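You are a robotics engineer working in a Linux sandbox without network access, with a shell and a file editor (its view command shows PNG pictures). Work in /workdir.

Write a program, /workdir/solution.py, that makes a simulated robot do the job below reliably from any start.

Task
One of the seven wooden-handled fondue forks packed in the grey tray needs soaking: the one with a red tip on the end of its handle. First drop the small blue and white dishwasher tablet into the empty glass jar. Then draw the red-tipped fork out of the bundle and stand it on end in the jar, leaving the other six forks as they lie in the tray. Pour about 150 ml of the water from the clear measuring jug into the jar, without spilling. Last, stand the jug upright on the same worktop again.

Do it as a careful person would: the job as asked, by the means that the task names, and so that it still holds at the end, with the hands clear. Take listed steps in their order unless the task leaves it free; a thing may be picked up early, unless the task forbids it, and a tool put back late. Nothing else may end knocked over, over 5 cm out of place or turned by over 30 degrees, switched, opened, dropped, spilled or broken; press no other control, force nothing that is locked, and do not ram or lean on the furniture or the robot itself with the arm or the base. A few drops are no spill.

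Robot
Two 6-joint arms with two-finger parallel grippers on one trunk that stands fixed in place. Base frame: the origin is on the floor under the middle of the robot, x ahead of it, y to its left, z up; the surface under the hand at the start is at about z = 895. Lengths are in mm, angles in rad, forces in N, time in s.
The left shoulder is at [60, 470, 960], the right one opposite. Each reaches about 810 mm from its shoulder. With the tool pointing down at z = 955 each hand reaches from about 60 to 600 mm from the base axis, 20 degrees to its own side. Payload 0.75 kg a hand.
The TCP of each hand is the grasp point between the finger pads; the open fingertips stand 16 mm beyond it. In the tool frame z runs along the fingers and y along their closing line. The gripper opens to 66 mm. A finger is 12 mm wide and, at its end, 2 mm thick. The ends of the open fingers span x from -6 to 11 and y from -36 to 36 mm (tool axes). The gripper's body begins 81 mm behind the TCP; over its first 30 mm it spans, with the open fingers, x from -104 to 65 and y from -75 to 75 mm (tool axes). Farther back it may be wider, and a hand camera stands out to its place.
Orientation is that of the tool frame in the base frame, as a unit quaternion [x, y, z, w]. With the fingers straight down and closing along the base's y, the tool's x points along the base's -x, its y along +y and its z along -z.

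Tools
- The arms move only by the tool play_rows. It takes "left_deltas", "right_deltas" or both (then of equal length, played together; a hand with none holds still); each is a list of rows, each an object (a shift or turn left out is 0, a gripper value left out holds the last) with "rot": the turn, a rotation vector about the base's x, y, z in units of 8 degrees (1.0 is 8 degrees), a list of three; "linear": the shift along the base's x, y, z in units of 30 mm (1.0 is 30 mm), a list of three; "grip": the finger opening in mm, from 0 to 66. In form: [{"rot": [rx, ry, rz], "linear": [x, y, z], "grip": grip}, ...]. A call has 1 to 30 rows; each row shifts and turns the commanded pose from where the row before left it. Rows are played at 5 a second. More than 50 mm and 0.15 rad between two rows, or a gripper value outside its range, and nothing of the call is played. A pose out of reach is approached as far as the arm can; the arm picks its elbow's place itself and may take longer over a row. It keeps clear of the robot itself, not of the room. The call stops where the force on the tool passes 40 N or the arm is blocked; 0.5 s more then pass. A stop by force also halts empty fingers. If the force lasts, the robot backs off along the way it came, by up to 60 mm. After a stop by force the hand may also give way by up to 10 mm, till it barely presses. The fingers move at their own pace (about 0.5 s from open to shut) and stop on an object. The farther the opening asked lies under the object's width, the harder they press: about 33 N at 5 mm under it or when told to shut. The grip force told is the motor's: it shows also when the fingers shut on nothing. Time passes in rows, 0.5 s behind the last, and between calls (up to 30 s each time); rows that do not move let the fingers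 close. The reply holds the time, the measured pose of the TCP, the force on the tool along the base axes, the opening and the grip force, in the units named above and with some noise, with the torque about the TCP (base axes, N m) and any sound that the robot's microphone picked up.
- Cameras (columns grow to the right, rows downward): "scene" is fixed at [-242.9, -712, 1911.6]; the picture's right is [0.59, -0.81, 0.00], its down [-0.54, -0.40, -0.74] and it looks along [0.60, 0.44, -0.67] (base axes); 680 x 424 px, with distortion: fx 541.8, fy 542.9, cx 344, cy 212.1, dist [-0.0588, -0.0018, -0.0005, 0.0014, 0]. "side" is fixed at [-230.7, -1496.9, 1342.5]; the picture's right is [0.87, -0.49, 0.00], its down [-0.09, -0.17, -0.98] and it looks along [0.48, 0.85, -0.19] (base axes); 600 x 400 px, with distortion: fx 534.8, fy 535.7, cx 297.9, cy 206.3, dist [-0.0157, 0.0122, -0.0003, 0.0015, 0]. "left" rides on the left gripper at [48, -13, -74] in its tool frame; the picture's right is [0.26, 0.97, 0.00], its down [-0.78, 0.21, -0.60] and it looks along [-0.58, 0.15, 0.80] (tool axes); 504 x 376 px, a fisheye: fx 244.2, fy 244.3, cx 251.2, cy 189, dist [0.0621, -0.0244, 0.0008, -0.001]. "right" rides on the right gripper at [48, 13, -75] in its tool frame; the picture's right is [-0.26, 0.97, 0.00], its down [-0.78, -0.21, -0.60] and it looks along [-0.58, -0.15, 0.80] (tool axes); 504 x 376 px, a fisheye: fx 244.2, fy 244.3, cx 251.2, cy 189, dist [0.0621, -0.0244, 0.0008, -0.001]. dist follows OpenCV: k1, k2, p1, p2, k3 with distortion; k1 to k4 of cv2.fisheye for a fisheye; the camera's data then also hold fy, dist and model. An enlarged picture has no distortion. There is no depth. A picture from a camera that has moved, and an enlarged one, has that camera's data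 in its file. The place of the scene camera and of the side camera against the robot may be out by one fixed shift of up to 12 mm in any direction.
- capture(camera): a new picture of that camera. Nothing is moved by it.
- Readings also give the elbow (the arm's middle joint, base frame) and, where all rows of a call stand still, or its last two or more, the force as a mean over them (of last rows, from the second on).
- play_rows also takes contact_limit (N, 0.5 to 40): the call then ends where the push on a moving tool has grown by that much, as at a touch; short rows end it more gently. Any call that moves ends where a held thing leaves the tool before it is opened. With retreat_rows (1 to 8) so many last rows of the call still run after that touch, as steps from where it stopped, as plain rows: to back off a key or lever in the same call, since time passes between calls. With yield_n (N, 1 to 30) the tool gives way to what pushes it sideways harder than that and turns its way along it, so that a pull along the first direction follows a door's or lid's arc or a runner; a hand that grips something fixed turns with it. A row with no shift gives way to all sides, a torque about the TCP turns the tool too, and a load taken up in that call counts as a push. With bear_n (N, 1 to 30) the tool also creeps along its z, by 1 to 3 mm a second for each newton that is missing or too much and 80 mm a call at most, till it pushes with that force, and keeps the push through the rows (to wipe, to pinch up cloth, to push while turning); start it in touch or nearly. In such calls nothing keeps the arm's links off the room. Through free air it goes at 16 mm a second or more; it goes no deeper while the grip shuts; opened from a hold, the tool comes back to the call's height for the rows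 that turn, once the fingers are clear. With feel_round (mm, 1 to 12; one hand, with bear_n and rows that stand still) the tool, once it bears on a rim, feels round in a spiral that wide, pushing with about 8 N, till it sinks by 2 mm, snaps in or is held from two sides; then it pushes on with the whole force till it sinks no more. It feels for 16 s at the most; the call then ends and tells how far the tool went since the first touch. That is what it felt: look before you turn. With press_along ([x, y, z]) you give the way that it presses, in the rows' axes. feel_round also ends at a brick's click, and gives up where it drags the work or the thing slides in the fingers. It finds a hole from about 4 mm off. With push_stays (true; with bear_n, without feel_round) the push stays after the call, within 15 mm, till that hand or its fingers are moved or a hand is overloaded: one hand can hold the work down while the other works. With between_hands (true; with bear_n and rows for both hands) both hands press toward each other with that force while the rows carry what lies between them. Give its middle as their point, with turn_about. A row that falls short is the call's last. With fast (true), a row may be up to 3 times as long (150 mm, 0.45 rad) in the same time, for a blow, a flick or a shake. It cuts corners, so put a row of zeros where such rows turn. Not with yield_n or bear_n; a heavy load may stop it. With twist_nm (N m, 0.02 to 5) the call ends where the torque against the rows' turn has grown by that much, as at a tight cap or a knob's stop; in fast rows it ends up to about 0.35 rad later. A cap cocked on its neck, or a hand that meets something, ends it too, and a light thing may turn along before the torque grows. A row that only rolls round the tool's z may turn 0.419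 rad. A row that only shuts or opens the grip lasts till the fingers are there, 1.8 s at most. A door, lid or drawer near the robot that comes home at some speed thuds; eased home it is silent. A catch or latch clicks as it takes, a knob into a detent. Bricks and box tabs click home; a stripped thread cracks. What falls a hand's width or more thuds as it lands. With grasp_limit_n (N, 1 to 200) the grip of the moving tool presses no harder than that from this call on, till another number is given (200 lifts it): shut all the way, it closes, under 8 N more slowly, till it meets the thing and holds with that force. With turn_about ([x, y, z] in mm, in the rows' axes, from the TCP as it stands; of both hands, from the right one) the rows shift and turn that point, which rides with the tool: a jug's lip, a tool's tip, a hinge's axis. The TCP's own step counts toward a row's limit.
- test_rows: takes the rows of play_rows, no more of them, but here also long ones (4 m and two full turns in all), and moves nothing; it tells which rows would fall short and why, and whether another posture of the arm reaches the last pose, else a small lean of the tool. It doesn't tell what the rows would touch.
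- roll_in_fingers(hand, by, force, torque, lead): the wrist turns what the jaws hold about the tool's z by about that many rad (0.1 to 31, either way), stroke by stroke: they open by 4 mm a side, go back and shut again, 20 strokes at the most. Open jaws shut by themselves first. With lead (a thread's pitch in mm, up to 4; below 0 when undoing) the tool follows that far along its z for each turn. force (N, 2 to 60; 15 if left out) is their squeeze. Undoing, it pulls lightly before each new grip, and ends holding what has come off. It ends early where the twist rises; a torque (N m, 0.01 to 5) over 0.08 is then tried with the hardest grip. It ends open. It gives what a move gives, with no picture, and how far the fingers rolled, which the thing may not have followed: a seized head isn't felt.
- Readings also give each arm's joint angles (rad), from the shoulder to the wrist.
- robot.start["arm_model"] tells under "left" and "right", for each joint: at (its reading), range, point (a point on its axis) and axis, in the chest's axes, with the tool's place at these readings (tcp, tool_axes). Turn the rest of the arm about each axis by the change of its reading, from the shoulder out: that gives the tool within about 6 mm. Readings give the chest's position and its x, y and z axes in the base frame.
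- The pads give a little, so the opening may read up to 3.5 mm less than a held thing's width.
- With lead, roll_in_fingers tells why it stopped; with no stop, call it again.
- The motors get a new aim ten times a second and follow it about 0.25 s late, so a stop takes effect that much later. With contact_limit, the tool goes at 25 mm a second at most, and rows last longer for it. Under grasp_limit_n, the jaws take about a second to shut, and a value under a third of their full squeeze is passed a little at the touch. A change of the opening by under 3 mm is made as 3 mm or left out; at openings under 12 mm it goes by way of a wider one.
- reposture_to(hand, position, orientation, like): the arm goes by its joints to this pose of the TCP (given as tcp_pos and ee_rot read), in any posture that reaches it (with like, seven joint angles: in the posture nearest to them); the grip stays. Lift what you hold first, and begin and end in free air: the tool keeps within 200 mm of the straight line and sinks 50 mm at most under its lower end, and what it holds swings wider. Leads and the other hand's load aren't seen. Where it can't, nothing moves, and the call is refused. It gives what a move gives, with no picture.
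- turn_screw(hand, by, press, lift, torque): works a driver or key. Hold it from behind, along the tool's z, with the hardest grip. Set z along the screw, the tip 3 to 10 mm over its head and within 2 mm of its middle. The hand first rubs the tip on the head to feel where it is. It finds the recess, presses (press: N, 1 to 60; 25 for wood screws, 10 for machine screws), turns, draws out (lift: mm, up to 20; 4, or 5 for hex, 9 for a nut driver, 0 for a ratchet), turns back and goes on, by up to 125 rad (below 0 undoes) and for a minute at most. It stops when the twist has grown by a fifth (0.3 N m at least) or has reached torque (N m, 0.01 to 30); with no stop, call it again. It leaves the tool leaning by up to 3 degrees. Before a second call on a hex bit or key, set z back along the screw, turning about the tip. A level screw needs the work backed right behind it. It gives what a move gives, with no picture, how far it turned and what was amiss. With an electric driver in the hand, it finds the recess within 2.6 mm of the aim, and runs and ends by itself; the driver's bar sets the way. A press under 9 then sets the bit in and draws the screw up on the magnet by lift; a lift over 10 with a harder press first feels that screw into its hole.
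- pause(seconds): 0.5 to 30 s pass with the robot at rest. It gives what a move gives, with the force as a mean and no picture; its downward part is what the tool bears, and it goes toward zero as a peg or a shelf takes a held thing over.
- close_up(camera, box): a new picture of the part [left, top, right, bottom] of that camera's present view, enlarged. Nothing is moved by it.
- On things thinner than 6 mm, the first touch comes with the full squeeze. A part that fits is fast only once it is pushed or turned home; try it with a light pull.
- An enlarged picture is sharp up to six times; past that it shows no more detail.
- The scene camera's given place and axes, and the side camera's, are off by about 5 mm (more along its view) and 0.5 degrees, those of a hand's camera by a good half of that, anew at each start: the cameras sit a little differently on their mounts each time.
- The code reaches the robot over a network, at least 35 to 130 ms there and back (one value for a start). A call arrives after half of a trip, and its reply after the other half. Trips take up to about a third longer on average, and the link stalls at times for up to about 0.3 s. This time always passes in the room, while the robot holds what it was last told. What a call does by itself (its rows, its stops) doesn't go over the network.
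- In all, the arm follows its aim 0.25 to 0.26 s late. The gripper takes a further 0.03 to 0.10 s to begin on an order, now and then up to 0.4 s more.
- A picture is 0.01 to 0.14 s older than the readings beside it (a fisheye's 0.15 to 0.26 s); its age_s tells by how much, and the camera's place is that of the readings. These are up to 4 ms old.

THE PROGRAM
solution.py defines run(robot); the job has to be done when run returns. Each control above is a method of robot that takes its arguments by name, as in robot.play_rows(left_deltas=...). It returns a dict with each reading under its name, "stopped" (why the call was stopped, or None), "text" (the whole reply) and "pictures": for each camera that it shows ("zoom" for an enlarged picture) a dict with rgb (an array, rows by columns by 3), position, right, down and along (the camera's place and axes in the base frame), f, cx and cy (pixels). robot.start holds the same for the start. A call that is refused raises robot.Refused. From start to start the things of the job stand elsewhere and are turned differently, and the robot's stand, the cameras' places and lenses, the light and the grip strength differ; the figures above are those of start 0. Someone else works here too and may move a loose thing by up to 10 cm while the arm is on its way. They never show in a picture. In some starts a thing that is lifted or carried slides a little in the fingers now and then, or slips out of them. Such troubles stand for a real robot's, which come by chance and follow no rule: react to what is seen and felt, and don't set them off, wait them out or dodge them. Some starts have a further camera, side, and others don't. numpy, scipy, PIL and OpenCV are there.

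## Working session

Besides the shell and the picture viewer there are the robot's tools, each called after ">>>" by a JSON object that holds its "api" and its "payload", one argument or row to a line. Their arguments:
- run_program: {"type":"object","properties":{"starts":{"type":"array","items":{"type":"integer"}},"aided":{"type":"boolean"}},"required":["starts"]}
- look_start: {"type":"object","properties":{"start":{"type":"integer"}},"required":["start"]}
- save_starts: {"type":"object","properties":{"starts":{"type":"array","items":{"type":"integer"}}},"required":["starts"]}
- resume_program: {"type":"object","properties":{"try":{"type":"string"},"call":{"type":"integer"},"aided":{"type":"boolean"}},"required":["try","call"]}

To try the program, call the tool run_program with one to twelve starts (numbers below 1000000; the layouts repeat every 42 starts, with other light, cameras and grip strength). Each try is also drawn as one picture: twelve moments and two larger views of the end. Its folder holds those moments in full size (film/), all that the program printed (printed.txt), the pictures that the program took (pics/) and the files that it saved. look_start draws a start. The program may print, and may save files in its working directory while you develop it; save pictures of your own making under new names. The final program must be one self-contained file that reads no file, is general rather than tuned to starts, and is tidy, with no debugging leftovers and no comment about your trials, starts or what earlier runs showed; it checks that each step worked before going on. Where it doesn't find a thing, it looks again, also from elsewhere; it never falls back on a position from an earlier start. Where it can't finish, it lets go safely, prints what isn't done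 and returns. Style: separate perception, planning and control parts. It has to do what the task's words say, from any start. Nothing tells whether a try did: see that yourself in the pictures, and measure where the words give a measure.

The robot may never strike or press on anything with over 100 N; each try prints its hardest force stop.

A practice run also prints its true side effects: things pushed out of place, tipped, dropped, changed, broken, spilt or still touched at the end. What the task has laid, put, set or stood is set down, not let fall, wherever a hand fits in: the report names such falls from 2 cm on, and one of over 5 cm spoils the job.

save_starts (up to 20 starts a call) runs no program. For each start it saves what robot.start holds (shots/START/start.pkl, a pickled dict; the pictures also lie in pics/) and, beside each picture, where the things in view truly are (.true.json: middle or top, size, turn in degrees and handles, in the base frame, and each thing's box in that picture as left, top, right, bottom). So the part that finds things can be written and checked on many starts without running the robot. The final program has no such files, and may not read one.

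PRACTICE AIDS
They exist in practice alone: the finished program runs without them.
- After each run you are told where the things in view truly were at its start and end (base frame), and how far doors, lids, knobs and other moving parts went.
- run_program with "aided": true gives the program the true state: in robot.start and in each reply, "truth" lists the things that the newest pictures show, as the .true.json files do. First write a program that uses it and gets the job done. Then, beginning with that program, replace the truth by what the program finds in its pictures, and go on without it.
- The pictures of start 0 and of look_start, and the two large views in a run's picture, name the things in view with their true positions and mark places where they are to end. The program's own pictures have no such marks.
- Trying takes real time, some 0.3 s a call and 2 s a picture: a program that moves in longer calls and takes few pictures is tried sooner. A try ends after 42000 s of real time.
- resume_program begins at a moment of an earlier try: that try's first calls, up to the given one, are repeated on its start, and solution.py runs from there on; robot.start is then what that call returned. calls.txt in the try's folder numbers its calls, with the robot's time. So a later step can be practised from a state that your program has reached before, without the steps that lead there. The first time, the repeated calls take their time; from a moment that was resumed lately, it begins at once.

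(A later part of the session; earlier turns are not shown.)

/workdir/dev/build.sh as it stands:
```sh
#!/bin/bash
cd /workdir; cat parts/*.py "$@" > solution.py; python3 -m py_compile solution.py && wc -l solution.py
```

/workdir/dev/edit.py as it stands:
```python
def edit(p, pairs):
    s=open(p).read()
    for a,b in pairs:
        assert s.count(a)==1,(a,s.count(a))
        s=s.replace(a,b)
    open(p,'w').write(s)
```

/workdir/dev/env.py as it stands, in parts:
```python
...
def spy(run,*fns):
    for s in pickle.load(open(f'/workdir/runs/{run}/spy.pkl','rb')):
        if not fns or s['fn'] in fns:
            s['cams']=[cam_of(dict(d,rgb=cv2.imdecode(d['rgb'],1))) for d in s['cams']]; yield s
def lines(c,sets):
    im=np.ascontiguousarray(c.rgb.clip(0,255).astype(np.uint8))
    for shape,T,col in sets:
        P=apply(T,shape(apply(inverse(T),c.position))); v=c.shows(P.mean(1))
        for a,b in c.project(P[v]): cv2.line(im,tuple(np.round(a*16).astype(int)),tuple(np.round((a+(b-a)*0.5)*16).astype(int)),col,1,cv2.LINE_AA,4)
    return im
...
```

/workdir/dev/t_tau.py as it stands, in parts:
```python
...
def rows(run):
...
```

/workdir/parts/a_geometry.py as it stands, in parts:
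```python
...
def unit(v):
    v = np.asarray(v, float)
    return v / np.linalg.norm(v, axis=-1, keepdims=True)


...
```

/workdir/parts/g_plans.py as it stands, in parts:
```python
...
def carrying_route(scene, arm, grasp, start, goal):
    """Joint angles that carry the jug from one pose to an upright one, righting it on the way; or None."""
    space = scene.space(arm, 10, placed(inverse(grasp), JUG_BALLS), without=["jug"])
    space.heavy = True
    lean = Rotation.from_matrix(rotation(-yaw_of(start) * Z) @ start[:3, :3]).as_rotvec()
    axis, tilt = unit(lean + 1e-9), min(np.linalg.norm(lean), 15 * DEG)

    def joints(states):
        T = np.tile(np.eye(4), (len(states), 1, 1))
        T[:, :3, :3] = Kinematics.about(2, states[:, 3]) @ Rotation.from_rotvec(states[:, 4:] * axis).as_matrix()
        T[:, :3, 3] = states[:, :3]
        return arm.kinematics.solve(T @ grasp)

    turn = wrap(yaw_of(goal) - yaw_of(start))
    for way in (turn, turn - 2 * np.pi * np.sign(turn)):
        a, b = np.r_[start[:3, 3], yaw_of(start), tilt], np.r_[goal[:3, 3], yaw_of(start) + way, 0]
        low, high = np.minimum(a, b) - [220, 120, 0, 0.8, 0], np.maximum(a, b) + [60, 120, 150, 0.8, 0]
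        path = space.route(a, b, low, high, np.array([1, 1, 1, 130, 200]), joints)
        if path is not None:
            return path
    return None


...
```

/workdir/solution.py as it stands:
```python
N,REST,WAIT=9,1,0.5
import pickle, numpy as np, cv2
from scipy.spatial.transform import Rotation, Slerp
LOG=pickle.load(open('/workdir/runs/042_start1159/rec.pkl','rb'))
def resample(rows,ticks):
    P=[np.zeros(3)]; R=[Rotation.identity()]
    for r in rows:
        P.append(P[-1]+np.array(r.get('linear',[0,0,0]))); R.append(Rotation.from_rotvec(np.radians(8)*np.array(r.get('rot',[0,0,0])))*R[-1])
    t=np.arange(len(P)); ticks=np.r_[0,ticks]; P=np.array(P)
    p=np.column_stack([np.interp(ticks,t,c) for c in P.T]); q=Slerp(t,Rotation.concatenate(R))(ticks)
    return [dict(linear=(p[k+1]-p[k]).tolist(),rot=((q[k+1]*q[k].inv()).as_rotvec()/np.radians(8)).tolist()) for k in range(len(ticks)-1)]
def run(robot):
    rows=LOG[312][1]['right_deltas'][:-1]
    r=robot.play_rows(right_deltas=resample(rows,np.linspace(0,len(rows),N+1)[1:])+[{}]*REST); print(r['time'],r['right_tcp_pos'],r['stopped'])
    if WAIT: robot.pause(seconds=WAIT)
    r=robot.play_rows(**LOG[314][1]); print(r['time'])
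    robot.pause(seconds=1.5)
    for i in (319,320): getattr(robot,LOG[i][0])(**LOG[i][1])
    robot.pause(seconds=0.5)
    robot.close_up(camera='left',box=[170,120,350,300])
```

```bash
cd /workdir && export OMP_NUM_THREADS=1 && python3 - <<'E'
import sys; sys.path.insert(0,'dev')
from edit import edit
edit('parts/g_plans.py',[
('''    tilt = min(np.linalg.norm(lean), 15 * DEG)
''','''    axis, tilt = unit(lean + 1e-9), min(np.linalg.norm(lean), 15 * DEG)
'''),("states[:, 4:] * unit(lean)","states[:, 4:] * axis")])
E
(N=2 timeout 500 python3 dev/t_margin.py 32 29 9 25 0 19 18 37 > out/m_a.txt 2>&1 &) ; N=2 timeout 500 python3 dev/t_margin.py 33 35 41 4 13 21 15 8 28 > out/m_b.txt 2>&1; sleep 30; cat out/m_a.txt out/m_b.txt
```

```text
32 [0] rR-122/155,50>rH100,20 4.8 | [0] rR-122/155,50>rH100,20 4.6 36s
29 [0] lH-75,35>lH-90,40 5.5 | [0] lH-80,30 3.9 11s
9 [-150] rH100,30>lH80,40 5.5 | [-150] rH100,30>lH80,40 5.2 38s
25 [-30] rR84/0,70>rH80,40 5.7 | [-30] rR109/25,70>rH90,20 5.7 17s
0 [-30] rR-97/-180,50>lH90,20 5.0 | [150] rR-47/-130,50>rH-90,20 3.9 23s
19 [-90] rR-72/-155,50>lH90,40 5.3 | [-90] rR-72/-155,50>lH80,40 5.0 35s
18 [30] rH80,40>rH90,40>rH90,40>lH-90,40 5.7 | [-90] rH80,20>lH90,20 5.8 19s
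37 [30] rH75,35>lH-90,40 5.3 | [-90] lH-68,40>lH90,20 5.9 12s
33 [30] rH-80,40>lH-90,40 5.4 | [30] rH-80,40>lH-90,40 5.4 30s
35 [-60] lH-100,30>lH90,30 5.8 | [0] rH-80,40>lH-100,20 4.3 21s
41 [0] rH-68,40>lH-80,40 5.6 | [0] rH-100,30>lH-90,40 5.5 36s
4 [30] lR47/130,50>lH-80,40 5.3 | [30] lR47/130,50>lH-80,40 5.7 14s
13 [0] rH100,30 4.9 | [0] rH100,30 4.8 18s
21 [-120] rR-97/-180,50>lH90,20 5.8 | [-120] rR72/155,50>lH100,20 5.5 34s
15 [-90] rH100,30>lH100,20 5.7 | [-90] rH100,30>lH90,20 5.7 13s
8 [-90] lH-100,30>lH80,20 5.6 | [60] lH-100,30>lH-90,40 5.1 12s
28 [-60] rR47/130,50>lH90,30 4.9 | [60] lH100,30>lH-80,40 4.8 18s
```

```bash
cd /workdir && dev/build.sh dev/rec.py && mkdir -p out/parts_047 && cp parts/* out/parts_047/
```

```text
2495 solution.py
```

>>> {"api": "run_program", "payload": {
  "starts": [1166,1086,1087,1088,1089,1090]
}}

```text
start 1166: the program ran to its end; ended at 692 s after 405 calls; force stops 0; side effects: none; picture: runs/047_start1166/film.png
truly, at the start (base frame, mm): dishwasher tablet middle [274.0, 105.0, 902.0], turned -25.0 degrees; empty jar middle [390.0, 138.0, 957.0], turned -90.0 degrees; fondue fork middle [320.0, -69.0, 916.0], turned -90.0 degrees; empty jar top [390.0, 138.0, 901.0], turned -90.0 degrees; measuring jug middle [487.0, -44.0, 965.0], turned -100.0 degrees; right worktop top [430.0, -400.0, 895.0], turned -90.0 degrees; fondue fork middle [299.0, -69.0, 916.0], turned -90.0 degrees; fondue fork middle [341.0, -69.0, 916.0], turned -90.0 degrees; tap spout middle [605.0, 540.0, 1033.0], turned to 0.0 degrees (shut -25.0, open 55.0); thermometer button middle [316.0, -732.0, 917.0], slid to -0.0 (shut 0.0, open 5.0); kettle switch middle [553.0, -588.0, 933.0], turned to 0.0 degrees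 (shut 0.0, open 14.0); kettle lid middle [651.0, -535.0, 1110.0], turned to -0.0 degrees (shut 0.0, open 82.0); probe thermometer middle [352.0, -831.0, 904.0], turned -160.0 degrees; kettle middle [650.0, -563.0, 1009.0], turned -90.0 degrees; kitchen tap lever middle [714.0, 502.0, 1085.0], turned to -0.0 degrees (shut 0.0, open 32.0); smoked jug middle [586.0, 532.0, 1472.0], turned -90.0 degrees
truly, at the end (base frame, mm): dishwasher tablet middle [387.0, 125.0, 914.0], turned 63.0 degrees; empty jar middle [387.0, 138.0, 957.0], turned -91.0 degrees; fondue fork middle [410.0, 130.0, 1010.0], turned -173.0 degrees; empty jar top [387.0, 138.0, 901.0], turned -91.0 degrees; measuring jug middle [466.0, -80.0, 965.0], turned 41.0 degrees; right worktop top [430.0, -400.0, 895.0], turned -90.0 degrees; fondue fork middle [296.0, -67.0, 916.0], turned -90.0 degrees; fondue fork middle [339.0, -67.0, 916.0], turned -90.0 degrees; thermometer button middle [316.0, -732.0, 917.0], slid to -0.0 (shut 0.0, open 5.0); probe thermometer middle [352.0, -831.0, 904.0], turned -160.0 degrees
truly, parts that move: tap spout turns from -25 (shut) to 55 (open) degrees: 0 at the start, 0 to 0 on the way, 0 at the end; thermometer button slides from 0 (shut) to 5 (open) mm: -0 at the start, -0 to -0 on the way, -0 at the end; kettle switch turns from 0 (shut) to 14 (open) degrees: 0 at the start, 0 to 0 on the way, 0 at the end; kettle lid turns from 0 (shut) to 82 (open) degrees: -0 at the start, -0 to -0 on the way, -0 at the end; kitchen tap lever turns from 0 (shut) to 32 (open) degrees: -0 at the start, -0 to -0 on the way, -0 at the end; cooker front left knob turns from 180 (shut) to 0 (open) degrees: 180 at the start, 180 to 180 on the way, 180 at the end; top cutlery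 drawer slides from 0 (shut) to 410 (open) mm: 0 at the start, 0 to 0 on the way, 0 at the end; soap pump slides from 0 (shut) to 12 (open) mm: -0 at the start, -0 to -0 on the way, -0 at the end
Done: the tablet and the fork are in the jar, with about 140 ml of water.

start 1086: the program ran to its end; ended at 671 s after 393 calls; force stops 0; side effects: none; picture: runs/047_start1086/film.png
truly, at the start (base frame, mm): dishwasher tablet middle [280.0, 151.0, 902.0], turned -90.0 degrees; empty jar middle [390.0, 161.0, 957.0], turned -90.0 degrees; fondue fork middle [320.0, -46.0, 916.0], turned -90.0 degrees; empty jar top [390.0, 161.0, 901.0], turned -90.0 degrees; measuring jug middle [528.0, -180.0, 965.0], turned 86.0 degrees; right worktop top [430.0, -400.0, 895.0], turned -90.0 degrees; fondue fork middle [299.0, -46.0, 916.0], turned -90.0 degrees; fondue fork middle [341.0, -46.0, 916.0], turned -90.0 degrees; tap spout middle [605.0, 540.0, 1033.0], turned to 0.0 degrees (shut -25.0, open 55.0); thermometer button middle [316.0, -732.0, 917.0], slid to -0.0 (shut 0.0, open 5.0); kettle switch middle [553.0, -588.0, 933.0], turned to 0.0 degrees (shut 0.0, open 14.0); kettle lid middle [651.0, -535.0, 1110.0], turned to -0.0 degrees (shut 0.0, open 82.0); probe thermometer middle [352.0, -831.0, 904.0], turned -160.0 degrees; kettle middle [650.0, -563.0, 1009.0], turned -90.0 degrees; kitchen tap lever middle [714.0, 502.0, 1085.0], turned to -0.0 degrees (shut 0.0, open 32.0); smoked jug middle [586.0, 532.0, 1472.0], turned -90.0 degrees
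truly, at the end (base frame, mm): dishwasher tablet middle [382.0, 164.0, 908.0], turned -33.0 degrees; empty jar middle [389.0, 158.0, 957.0], turned -90.0 degrees; fondue fork middle [400.0, 179.0, 1012.0], turned -122.0 degrees; empty jar top [389.0, 158.0, 901.0], turned -90.0 degrees; measuring jug middle [481.0, -68.0, 965.0], turned 8.0 degrees; right worktop top [430.0, -400.0, 895.0], turned -90.0 degrees; fondue fork middle [299.0, -46.0, 916.0], turned -90.0 degrees; fondue fork middle [341.0, -46.0, 916.0], turned -90.0 degrees; thermometer button middle [316.0, -732.0, 917.0], slid to -0.0 (shut 0.0, open 5.0); probe thermometer middle [352.0, -831.0, 904.0], turned -160.0 degrees
truly, parts that move: tap spout turns from -25 (shut) to 55 (open) degrees: 0 at the start, 0 to 0 on the way, 0 at the end; thermometer button slides from 0 (shut) to 5 (open) mm: -0 at the start, -0 to -0 on the way, -0 at the end; kettle switch turns from 0 (shut) to 14 (open) degrees: 0 at the start, 0 to 0 on the way, 0 at the end; kettle lid turns from 0 (shut) to 82 (open) degrees: -0 at the start, -0 to -0 on the way, -0 at the end; kitchen tap lever turns from 0 (shut) to 32 (open) degrees: -0 at the start, -0 to -0 on the way, -0 at the end; top cutlery drawer slides from 0 (shut) to 410 (open) mm: 0 at the start, 0 to 0 on the way, 0 at the end; soap pump slides from 0 (shut) to 12 (open) mm: -0 at the start, -0 to -0 on the way, -0 at the end; top utensil drawer slides from 0 (shut) to 410 (open) mm: 0 at the start, 0 to 0 on the way, 0 at the end
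Done: the tablet and the fork are in the jar, with about 139 ml of water.

start 1087: the program ran to its end; ended at 639 s after 376 calls; force stops 0; side effects: none; picture: runs/047_start1087/film.png
truly, at the start (base frame, mm): dishwasher tablet middle [379.0, 125.0, 902.0], turned -30.0 degrees; empty jar middle [527.0, 147.0, 957.0], turned -108.0 degrees; fondue fork middle [370.0, -35.0, 916.0], turned -90.0 degrees; empty jar top [527.0, 147.0, 901.0], turned -108.0 degrees; measuring jug middle [544.0, -26.0, 965.0], turned 7.0 degrees; right worktop top [480.0, -350.0, 895.0], turned -90.0 degrees; fondue fork middle [349.0, -35.0, 916.0], turned -90.0 degrees; fondue fork middle [391.0, -35.0, 916.0], turned -90.0 degrees; thermometer button middle [366.0, -682.0, 917.0], slid to -0.0 (shut 0.0, open 5.0); probe thermometer middle [402.0, -781.0, 904.0], turned -160.0 degrees; kettle switch middle [603.0, -538.0, 933.0], turned to 0.0 degrees (shut 0.0, open 14.0); tap spout middle [655.0, 590.0, 1033.0], turned to 0.0 degrees (shut -25.0, open 55.0); kettle lid middle [701.0, -485.0, 1110.0], turned to -0.0 degrees (shut 0.0, open 82.0); top utensil drawer middle [495.0, -605.0, 796.0], slid to 0.0 (shut 0.0, open 410.0); kettle middle [700.0, -513.0, 1009.0], turned -90.0 degrees
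truly, at the end (base frame, mm): empty jar middle [527.0, 147.0, 957.0], turned -108.0 degrees; fondue fork middle [519.0, 123.0, 1008.0], turned 72.0 degrees; empty jar top [527.0, 147.0, 901.0], turned -108.0 degrees; measuring jug middle [366.0, 163.0, 965.0], turned -34.0 degrees; right worktop top [480.0, -350.0, 895.0], turned -90.0 degrees; fondue fork middle [349.0, -35.0, 916.0], turned -90.0 degrees; fondue fork middle [391.0, -35.0, 916.0], turned -90.0 degrees; thermometer button middle [366.0, -682.0, 917.0], slid to -0.0 (shut 0.0, open 5.0); probe thermometer middle [402.0, -781.0, 904.0], turned -160.0 degrees; cooker front left knob middle [280.0, -970.0, 857.0], turned to 180.0 degrees (shut 180.0, open 0.0)
truly, parts that move: thermometer button slides from 0 (shut) to 5 (open) mm: -0 at the start, -0 to -0 on the way, -0 at the end; kettle switch turns from 0 (shut) to 14 (open) degrees: 0 at the start, 0 to 0 on the way, 0 at the end; tap spout turns from -25 (shut) to 55 (open) degrees: 0 at the start, 0 to 0 on the way, 0 at the end; kettle lid turns from 0 (shut) to 82 (open) degrees: -0 at the start, -0 to -0 on the way, -0 at the end; top utensil drawer slides from 0 (shut) to 410 (open) mm: 0 at the start, 0 to 0 on the way, 0 at the end; cooker front left knob turns from 180 (shut) to 0 (open) degrees: 180 at the start, 180 to 180 on the way, 180 at the end; top cutlery drawer slides from 0 (shut) to 410 (open) mm: 0 at the start, 0 to 0 on the way, 0 at the end; kitchen tap lever turns from 0 (shut) to 32 (open) degrees: -0 at the start, -0 to -0 on the way, -0 at the end
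Done: the tablet and the fork are in the jar, with about 161 ml of water.

start 1088: the program ran to its end; ended at 695 s after 388 calls; force stops 0; side effects: none; picture: runs/047_start1088/film.png
truly, at the start (base frame, mm): dishwasher tablet middle [322.0, 4.0, 902.0], turned -81.0 degrees; empty jar middle [387.0, 147.0, 957.0], turned 0.0 degrees; fondue fork middle [320.0, -178.0, 916.0], turned -90.0 degrees; empty jar top [387.0, 147.0, 901.0], turned 0.0 degrees; measuring jug middle [503.0, -125.0, 965.0], turned 152.0 degrees; right worktop top [430.0, -300.0, 895.0], turned -90.0 degrees; fondue fork middle [299.0, -178.0, 916.0], turned -90.0 degrees; fondue fork middle [341.0, -178.0, 916.0], turned -90.0 degrees; thermometer button middle [316.0, -632.0, 917.0], slid to -0.0 (shut 0.0, open 5.0); probe thermometer middle [352.0, -731.0, 904.0], turned -160.0 degrees; kettle switch middle [553.0, -488.0, 933.0], turned to 0.0 degrees (shut 0.0, open 14.0); kettle lid middle [651.0, -435.0, 1110.0], turned to -0.0 degrees (shut 0.0, open 82.0); tap spout middle [605.0, 640.0, 1033.0], turned to 0.0 degrees (shut -25.0, open 55.0); fork tray middle [320.0, -181.0, 910.0], turned 0.0 degrees; kettle middle [650.0, -463.0, 1009.0], turned -90.0 degrees; top utensil drawer middle [445.0, -555.0, 796.0], slid to 0.0 (shut 0.0, open 410.0)
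truly, at the end (base frame, mm): dishwasher tablet middle [378.0, 158.0, 914.0], turned -26.0 degrees; empty jar middle [387.0, 146.0, 957.0], turned 0.0 degrees; fondue fork middle [412.0, 146.0, 1008.0], turned 178.0 degrees; empty jar top [387.0, 146.0, 901.0], turned 0.0 degrees; measuring jug middle [503.0, 51.0, 965.0], turned 66.0 degrees; right worktop top [430.0, -300.0, 895.0], turned -90.0 degrees; fondue fork middle [299.0, -178.0, 916.0], turned -90.0 degrees; fondue fork middle [341.0, -178.0, 916.0], turned -90.0 degrees; thermometer button middle [316.0, -632.0, 917.0], slid to -0.0 (shut 0.0, open 5.0); probe thermometer middle [352.0, -731.0, 904.0], turned -160.0 degrees; cooker front left knob middle [230.0, -920.0, 857.0], turned to 180.0 degrees (shut 180.0, open 0.0)
truly, parts that move: thermometer button slides from 0 (shut) to 5 (open) mm: -0 at the start, -0 to -0 on the way, -0 at the end; kettle switch turns from 0 (shut) to 14 (open) degrees: 0 at the start, 0 to 0 on the way, 0 at the end; kettle lid turns from 0 (shut) to 82 (open) degrees: -0 at the start, -0 to -0 on the way, -0 at the end; tap spout turns from -25 (shut) to 55 (open) degrees: 0 at the start, 0 to 0 on the way, 0 at the end; top utensil drawer slides from 0 (shut) to 410 (open) mm: 0 at the start, 0 to 0 on the way, 0 at the end; cooker front left knob turns from 180 (shut) to 0 (open) degrees: 180 at the start, 180 to 180 on the way, 180 at the end; kitchen tap lever turns from 0 (shut) to 32 (open) degrees: -0 at the start, -0 to -0 on the way, -0 at the end; top cutlery drawer slides from 0 (shut) to 410 (open) mm: 0 at the start, 0 to 0 on the way, 0 at the end
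Done: the tablet and the fork are in the jar, with about 154 ml of water.

start 1089: the program ran to its end; ended at 548 s after 313 calls; force stops 0; side effects: none; picture: runs/047_start1089/film.png
truly, at the start (base frame, mm): dishwasher tablet middle [455.0, -117.0, 902.0], turned 134.0 degrees; empty jar middle [394.0, 13.0, 957.0], turned -127.0 degrees; fondue fork middle [370.0, -284.0, 916.0], turned -90.0 degrees; empty jar top [394.0, 13.0, 901.0], turned -127.0 degrees; measuring jug middle [583.0, -184.0, 965.0], turned -2.0 degrees; right worktop top [480.0, -350.0, 895.0], turned -90.0 degrees; fondue fork middle [349.0, -284.0, 916.0], turned -90.0 degrees; fondue fork middle [391.0, -284.0, 916.0], turned -90.0 degrees; fork tray middle [370.0, -287.0, 910.0], turned 0.0 degrees; thermometer button middle [366.0, -682.0, 917.0], slid to -0.0 (shut 0.0, open 5.0); fondue fork middle [307.0, -284.0, 916.0], turned -90.0 degrees; fondue fork middle [328.0, -284.0, 916.0], turned -90.0 degrees; fondue fork middle [412.0, -284.0, 916.0], turned -90.0 degrees; fondue fork middle [433.0, -284.0, 916.0], turned -90.0 degrees; probe thermometer middle [402.0, -781.0, 904.0], turned -160.0 degrees; kettle switch middle [603.0, -538.0, 933.0], turned to 0.0 degrees (shut 0.0, open 14.0)
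truly, at the end (base frame, mm): dishwasher tablet middle [401.0, 5.0, 908.0], turned 138.0 degrees; empty jar middle [394.0, 13.0, 957.0], turned -127.0 degrees; fondue fork middle [419.0, 10.0, 1008.0], turned 173.0 degrees; empty jar top [394.0, 13.0, 901.0], turned -127.0 degrees; measuring jug middle [589.0, -183.0, 965.0], turned 0.0 degrees; right worktop top [480.0, -350.0, 895.0], turned -90.0 degrees; fondue fork middle [349.0, -284.0, 916.0], turned -90.0 degrees; fondue fork middle [392.0, -284.0, 916.0], turned -90.0 degrees; thermometer button middle [366.0, -682.0, 917.0], slid to -0.0 (shut 0.0, open 5.0); probe thermometer middle [402.0, -781.0, 904.0], turned -160.0 degrees; cooker front left knob middle [280.0, -970.0, 857.0], turned to 180.0 degrees (shut 180.0, open 0.0)
truly, parts that move: thermometer button slides from 0 (shut) to 5 (open) mm: -0 at the start, -0 to -0 on the way, -0 at the end; kettle switch turns from 0 (shut) to 14 (open) degrees: 0 at the start, 0 to 0 on the way, 0 at the end; tap spout turns from -25 (shut) to 55 (open) degrees: 0 at the start, 0 to 0 on the way, 0 at the end; cooker front left knob turns from 180 (shut) to 0 (open) degrees: 180 at the start, 180 to 180 on the way, 180 at the end; kettle lid turns from 0 (shut) to 82 (open) degrees: -0 at the start, -0 to -0 on the way, -0 at the end; top cutlery drawer slides from 0 (shut) to 410 (open) mm: 0 at the start, 0 to 0 on the way, 0 at the end; compost bucket handle turns from 0 (shut) to 170 (open) degrees: -0 at the start, -0 to -0 on the way, -0 at the end; kitchen tap lever turns from 0 (shut) to 32 (open) degrees: -0 at the start, -0 to -0 on the way, -0 at the end
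Done: the tablet and the fork are in the jar, with about 142 ml of water.

start 1090: the program ran to its end; ended at 696 s after 373 calls; force stops 0; side effects: measuring jug tipped; spilled 85 ml or g; fork tray was pushed out of place; fondue fork was pushed out of place; empty jar was pushed out of place; something was spilt; picture: runs/047_start1090/film.png
truly, at the start (base frame, mm): dishwasher tablet middle [306.0, 105.0, 902.0], turned 146.0 degrees; empty jar middle [496.0, 38.0, 957.0], turned 96.0 degrees; fondue fork middle [320.0, -78.0, 916.0], turned -90.0 degrees; empty jar top [496.0, 38.0, 901.0], turned 96.0 degrees; measuring jug middle [494.0, -110.0, 965.0], turned 168.0 degrees; right worktop top [430.0, -350.0, 895.0], turned -90.0 degrees; fondue fork middle [299.0, -78.0, 916.0], turned -90.0 degrees; fondue fork middle [341.0, -78.0, 916.0], turned -90.0 degrees; thermometer button middle [316.0, -682.0, 917.0], slid to -0.0 (shut 0.0, open 5.0); kettle switch middle [553.0, -538.0, 933.0], turned to 0.0 degrees (shut 0.0, open 14.0); tap spout middle [605.0, 590.0, 1033.0], turned to 0.0 degrees (shut -25.0, open 55.0); kettle lid middle [651.0, -485.0, 1110.0], turned to -0.0 degrees (shut 0.0, open 82.0); probe thermometer middle [352.0, -781.0, 904.0], turned -160.0 degrees; kettle middle [650.0, -513.0, 1009.0], turned -90.0 degrees; top utensil drawer middle [445.0, -605.0, 796.0], slid to 0.0 (shut 0.0, open 410.0); kitchen tap lever middle [714.0, 552.0, 1085.0], turned to -0.0 degrees (shut 0.0, open 32.0)
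truly, at the end (base frame, mm): dishwasher tablet middle [524.0, 71.0, 908.0], turned -33.0 degrees; empty jar middle [520.0, 87.0, 957.0], turned 105.0 degrees; fondue fork middle [539.0, 104.0, 1008.0], turned -137.0 degrees; empty jar top [520.0, 87.0, 901.0], turned 105.0 degrees; measuring jug middle [418.0, -63.0, 941.0], turned -19.0 degrees; right worktop top [430.0, -350.0, 895.0], turned -90.0 degrees; fondue fork middle [417.0, -57.0, 903.0], turned -97.0 degrees; fondue fork middle [499.0, -82.0, 915.0], turned -112.0 degrees; thermometer button middle [316.0, -682.0, 917.0], slid to -0.0 (shut 0.0, open 5.0); probe thermometer middle [352.0, -781.0, 904.0], turned -160.0 degrees; cooker front left knob middle [230.0, -970.0, 857.0], turned to 180.0 degrees (shut 180.0, open 0.0)
truly, parts that move: thermometer button slides from 0 (shut) to 5 (open) mm: -0 at the start, -0 to -0 on the way, -0 at the end; kettle switch turns from 0 (shut) to 14 (open) degrees: 0 at the start, 0 to 0 on the way, 0 at the end; tap spout turns from -25 (shut) to 55 (open) degrees: 0 at the start, 0 to 0 on the way, 0 at the end; kettle lid turns from 0 (shut) to 82 (open) degrees: -0 at the start, -0 to -0 on the way, -0 at the end; top utensil drawer slides from 0 (shut) to 410 (open) mm: 0 at the start, 0 to 0 on the way, 0 at the end; kitchen tap lever turns from 0 (shut) to 32 (open) degrees: -0 at the start, -0 to -0 on the way, -0 at the end; cooker front left knob turns from 180 (shut) to 0 (open) degrees: 180 at the start, 180 to 180 on the way, 180 at the end; top cutlery drawer slides from 0 (shut) to 410 (open) mm: 0 at the start, 0 to 0 on the way, 0 at the end
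While pouring the water: the jug does not lie in the fingers as it should.
Given up: the jar or the jug is nowhere to be seen. Not done: pouring the water.
```

```bash
cd /workdir; grep -A200 "== fill_jar" runs/047_start1090/log.txt | cut -c1-200
```

```text
== fill_jar [187]
   restage right [-87.  -8.  79.] [322. 194.] 120
      refind 1.21 [-1.2, -1.1]
      refind 1.31 [-0.8, -1.6]
      opening [7.8, 7.6, 7.6]
      held 1.32 1 [-2  0  2  0  0  1] tilt 4.9
   put down [322. 194.] 14.4
      tablet shares [1.0, 1.0, 1.0, 0.96, 0.75, 0.96, 0.92, 1.0, 0.75, 1.0]
      wood [61. 64. 65.]
      standing votes 3.94 rival 1.97 12
      levels []
   found [None, [646.0, -22.0], [498.0, 37.0], [325.0, 202.0]] 114 in jar True True water 235
== fill_jar [260]
   pour left [-87.  -8.  76.] 45 5.2
      refind 1.54 [-0.2, -0.1]
      refind 1.38 [-0.2, -0.1]
      opening [10.2, 8.8, 8.8]
      held 1.18 1 [-5 -3  0  1  2  0] tilt 7.4
      refind 1.13 [-0.7, 0.7]
      held 0.65 51 [-23  14 -16 -16  11  29] tilt 18.8
While pouring the water: the jug does not lie in the fingers as it should.
   at [297]
   put down [ 472. -106.] -0.3
Given up: the jar or the jug is nowhere to be seen. Not done: pouring the water.
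```

View /workdir/runs/047_start1090/film.png

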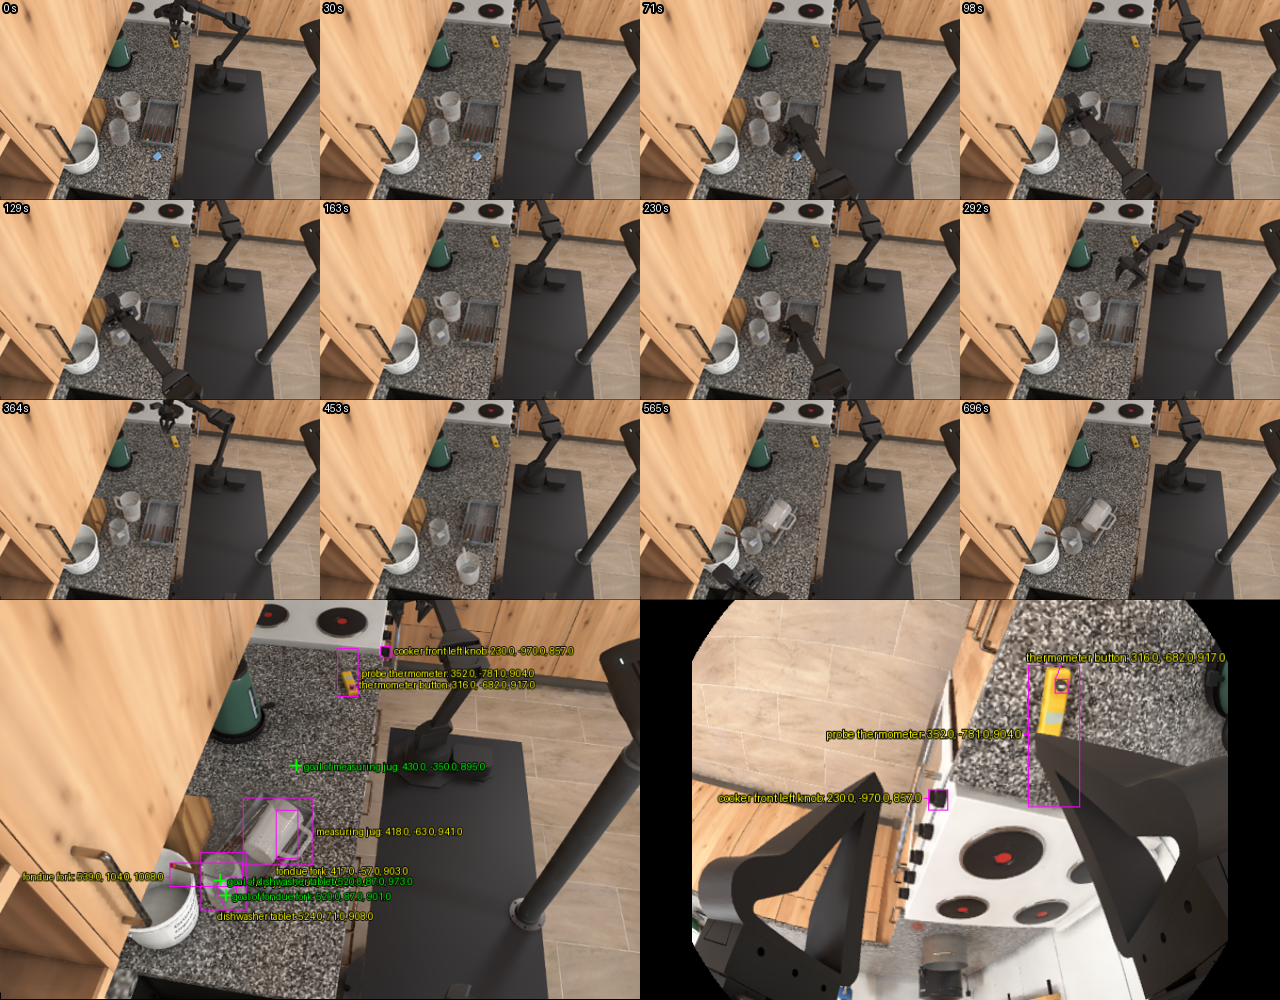

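```bash
cd /workdir && export OMP_NUM_THREADS=1 && python3 dev/calls.py 047_start1090 272 322 | cut -c1-170; grep -n "def held_jug" -B2 -A32 parts/d_things.py; python3 - <<'E'
exec(open('/workdir/dev/env.py').read())
import PIL.Image
S=list(spy('047_start1090','held_jug'))[-2:]; rows=[]
for x in S:
    row=[]
    for c in x['cams']:
        im=lines(c,[(jug_outline,x['args'][0],(0,255,0))]+([(jug_outline,x['res'],(255,0,0))] if x['res'] is not None else []))
        row.append(cv2.resize(im,(int(560*im.shape[1]/im.shape[0]),560)))
    rows.append(np.hstack(row))
W=max(r.shape[1] for r in rows)
PIL.Image.fromarray(np.vstack([np.pad(r,((0,0),(0,W-r.shape[1]),(0,0))) for r in rows])).save('out/m.png')
E
```

```text
272 close_up left
273 close_up scene
274 501.2 l 6 cmd [10.6  5.7 13.2] tcp [360.3, 113.8, 977.5] F [5.0, -18.1, -1.9] g 29.8 0.0  
275 502.9 l 6 cmd [10.3  6.   1.5] tcp [370.6, 120.0, 979.3] F [4.8, -16.8, -2.3] g 29.8 0.1  
276 503.9 l 2 cmd [ 5.2  2.  -0.3] tcp [374.4, 120.8, 979.4] F [3.3, -17.4, -1.0] g 29.8 0.1  
277 504.8 l 2 cmd [  2.2  -0.9 -11.4] tcp [375.8, 121.9, 979.8] F [-5.0, 9.7, -0.6] g 29.8 0.1  
278 506.0 l 2 cmd [0 0 0] tcp [376.0, 122.6, 980.0] F [-5.3, 13.8, 0.2] g 10.2 32.9  
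279 508.1 l 8 cmd [-1.7  2.5 42.9] tcp [375.9, 124.6, 1001.3] F [0.8, -1.2, -12.0] g 8.8 33.3  
280 510.7 l 10 cmd [-5.4  2.1 62.9] tcp [373.8, 124.6, 1065.7] F [2.2, 0.0, -12.1] g 8.8 32.9  
281 pause 
282 capture left
283 close_up left
284 close_up scene
285 517.2 l 23 cmd [  -9.2 -243.3  -39.2] tcp [360.7, -114.4, 1039.1] F [-9.4, 22.9, -4.8] g 8.0 33.7  
286 521.7 r 19 cmd [253.1 116.4  -9.2] tcp [419.4, -576.2, 1158.4] F [-11.9, 3.8, -9.7] g 66.0 0.0  
287 526.0 r 19 cmd [ 79.8 354.1 -49.2] tcp [502.4, -223.5, 1107.7] F [-11.2, -4.1, -5.6] g 66.0 0.0  
288 pause 
289 capture right
290 close_up right
291 close_up scene
292 pause 
293 capture right
294 close_up right
295 close_up scene
296 531.9 l 2 cmd [-6.7  5.5 38.1] tcp [357.9, -115.2, 1043.4] F [4.2, -9.4, -8.8] g 8.0 33.3  
297 pause 
298 pause 
299 538.6 r 20 cmd [-109.9 -363.8   28.6] tcp [397.5, -586.0, 1132.7] F [9.4, -2.9, 2.3] g 66.0 0.0  
300 543.2 r 20 cmd [-225.2 -105.    32.1] tcp [170.4, -693.8, 1171.5] F [6.6, -9.2, 7.6] g 66.0 0.0  
301 546.6 l 14 cmd [ 34.8 -11.5 -32.2] tcp [387.5, -122.3, 1041.3] F [-17.3, 23.5, -10.8] g 7.4 33.1  
302 549.0 l 9 cmd [ -4.8  -4.9 -64.3] tcp [378.3, -131.4, 997.6] F [1.4, -8.0, 10.7] g 6.8 33.3  
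303 550.7 l 6 cmd [ 10.    6.4 -10.1] tcp [387.8, -124.5, 983.7] F [-8.3, 6.0, 4.1] g 6.2 33.1  
304 551.7 l 2 cmd [ -5.9  -1.7 -11.7] tcp [385.9, -124.1, 970.7] F [2.2, -4.3, 9.8] g 6.0 33.2  
305 552.6 l 2 cmd [-1.1 -2.1 -7. ] tcp [385.2, -125.8, 965.6] F [2.3, -4.5, 8.9] g 6.0 32.6  
306 553.6 l 2 cmd [-0.6 -0.4 -7. ] tcp [384.7, -126.4, 958.2] F [1.5, -4.5, 8.7] g 6.0 33.0  
307 554.7 l 2 cmd [0 0 0] tcp [385.2, -125.1, 953.2] F [-0.2, -3.7, 4.9] g 30.0 0.5  
308 555.7 l 2 cmd [0 0 0] tcp [385.1, -125.0, 952.7] F [-0.1, -2.0, 3.8] g 30.0 0.4  
309 557.9 l 8 cmd [-5.9 29.5 27. ] tcp [380.1, -96.4, 952.7] F [14.3, -20.0, -1.0] g 30.0 0.3  
310 559.9 l 7 cmd [-11.   27.4  21.6] tcp [370.8, -70.0, 978.6] F [10.9, -17.1, -2.0] g 29.8 0.0  
311 564.6 l 20 cmd [ 87.5 414.2 145.5] tcp [463.9, 344.7, 1138.7] F [7.2, -1.2, 0.3] g 29.8 0.0  
312 569.2 l 20 cmd [-293.6  341.3   29.5] tcp [169.0, 691.0, 1173.0] F [2.2, 1.9, -5.5] g 29.8 0.0  
313 570.5 l 2 cmd [0 0 0] tcp [168.5, 690.2, 1174.0] F [1.1, 3.6, -5.9] g 66.0 0.0  
314 close_up scene
315 close_up scene
316 close_up scene
317 close_up scene
318 574.8 r 17 cmd [153.1 358.8 -18.9] tcp [319.6, -331.5, 1157.9] F [0.5, -0.7, 6.9] g 66.0 0.1  
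319 pause 
320 capture right
321 578.3 r 8 cmd [83.1 -0.5  8.2] tcp [401.8, -331.9, 1165.0] F [-1.1, 2.4, 6.4] g 66.0 0.0  
322 pause 
201-
202-
203:def held_jug(expected, tool, cameras):
204-    """The jug in the fingers, where it may have slid or swung round; or None. A large change has to be seen clearly."""
205-    def fit(start):
206-        T, evidence = fit_thing(jug_outline, start, cameras, 2.5, 0.08, (10, 5, 2), about=apply(inverse(expected), tool[:3, 3]))
207-        change = difference(inverse(T) @ tool, inverse(expected) @ tool)
208-        return evidence - np.linalg.norm(change[:3]) / 300 - np.linalg.norm(change[3:]) / 4, T
209-
210-    fits = [fit(expected)]
211-    if fits[0][0] < SURE:
212-        for swivel, swing in grid([-30, -30], [31, 31], 15) * DEG:
213-            T = turned(expected, swing * tool[:3, 1], tool[:3, 3])
214-            fits += [fit(turned(T @ pose(p=-slide * Z), swivel * T[:3, 2], tool[:3, 3])) for slide in (0, 18)]
215-    score, T = max(fits, key=lambda fit: fit[0])
216-    print("      held", round(score, 2), len(fits), (difference(inverse(expected) @ T, np.eye(4)) * [1, 1, 1, 57, 57, 57]).round().astype(int), "tilt", round(np.arccos(T[2, 2]) / DEG, 1))  #DBG
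217-    return T if score > SURE - 0.12 else None
218-
219-
220-def patches(mask):
221-    """The pixels of each connected part of a mask."""
222-    _, labels, stats, _ = cv2.connectedComponentsWithStats(mask.astype(np.uint8))
223-    return [np.argwhere(labels == label)[:, ::-1] for label in np.flatnonzero(stats[1:, cv2.CC_STAT_AREA] >= 6) + 1]
224-
225-
226-def sightings(camera, mask, least, most):
227-    """(eye, ray, area) of each patch of a mask on the worktop with an area between least and most (mm2)."""
228-    found = []
229-    for pixels in patches(mask):
230-        point = camera.on_level(pixels, TOP + 20).mean(0)
231-        area = len(pixels) * (np.linalg.norm(point - camera.position) / camera.focal[0]) ** 2
232-        if least < area < most and camera.sees(pixels).all() and np.all(np.abs(point[:2] - [450, -50]) < [330, 560]):
233-            found.append((camera.position, unit(point - camera.position), area))
234-    return found
235-
```

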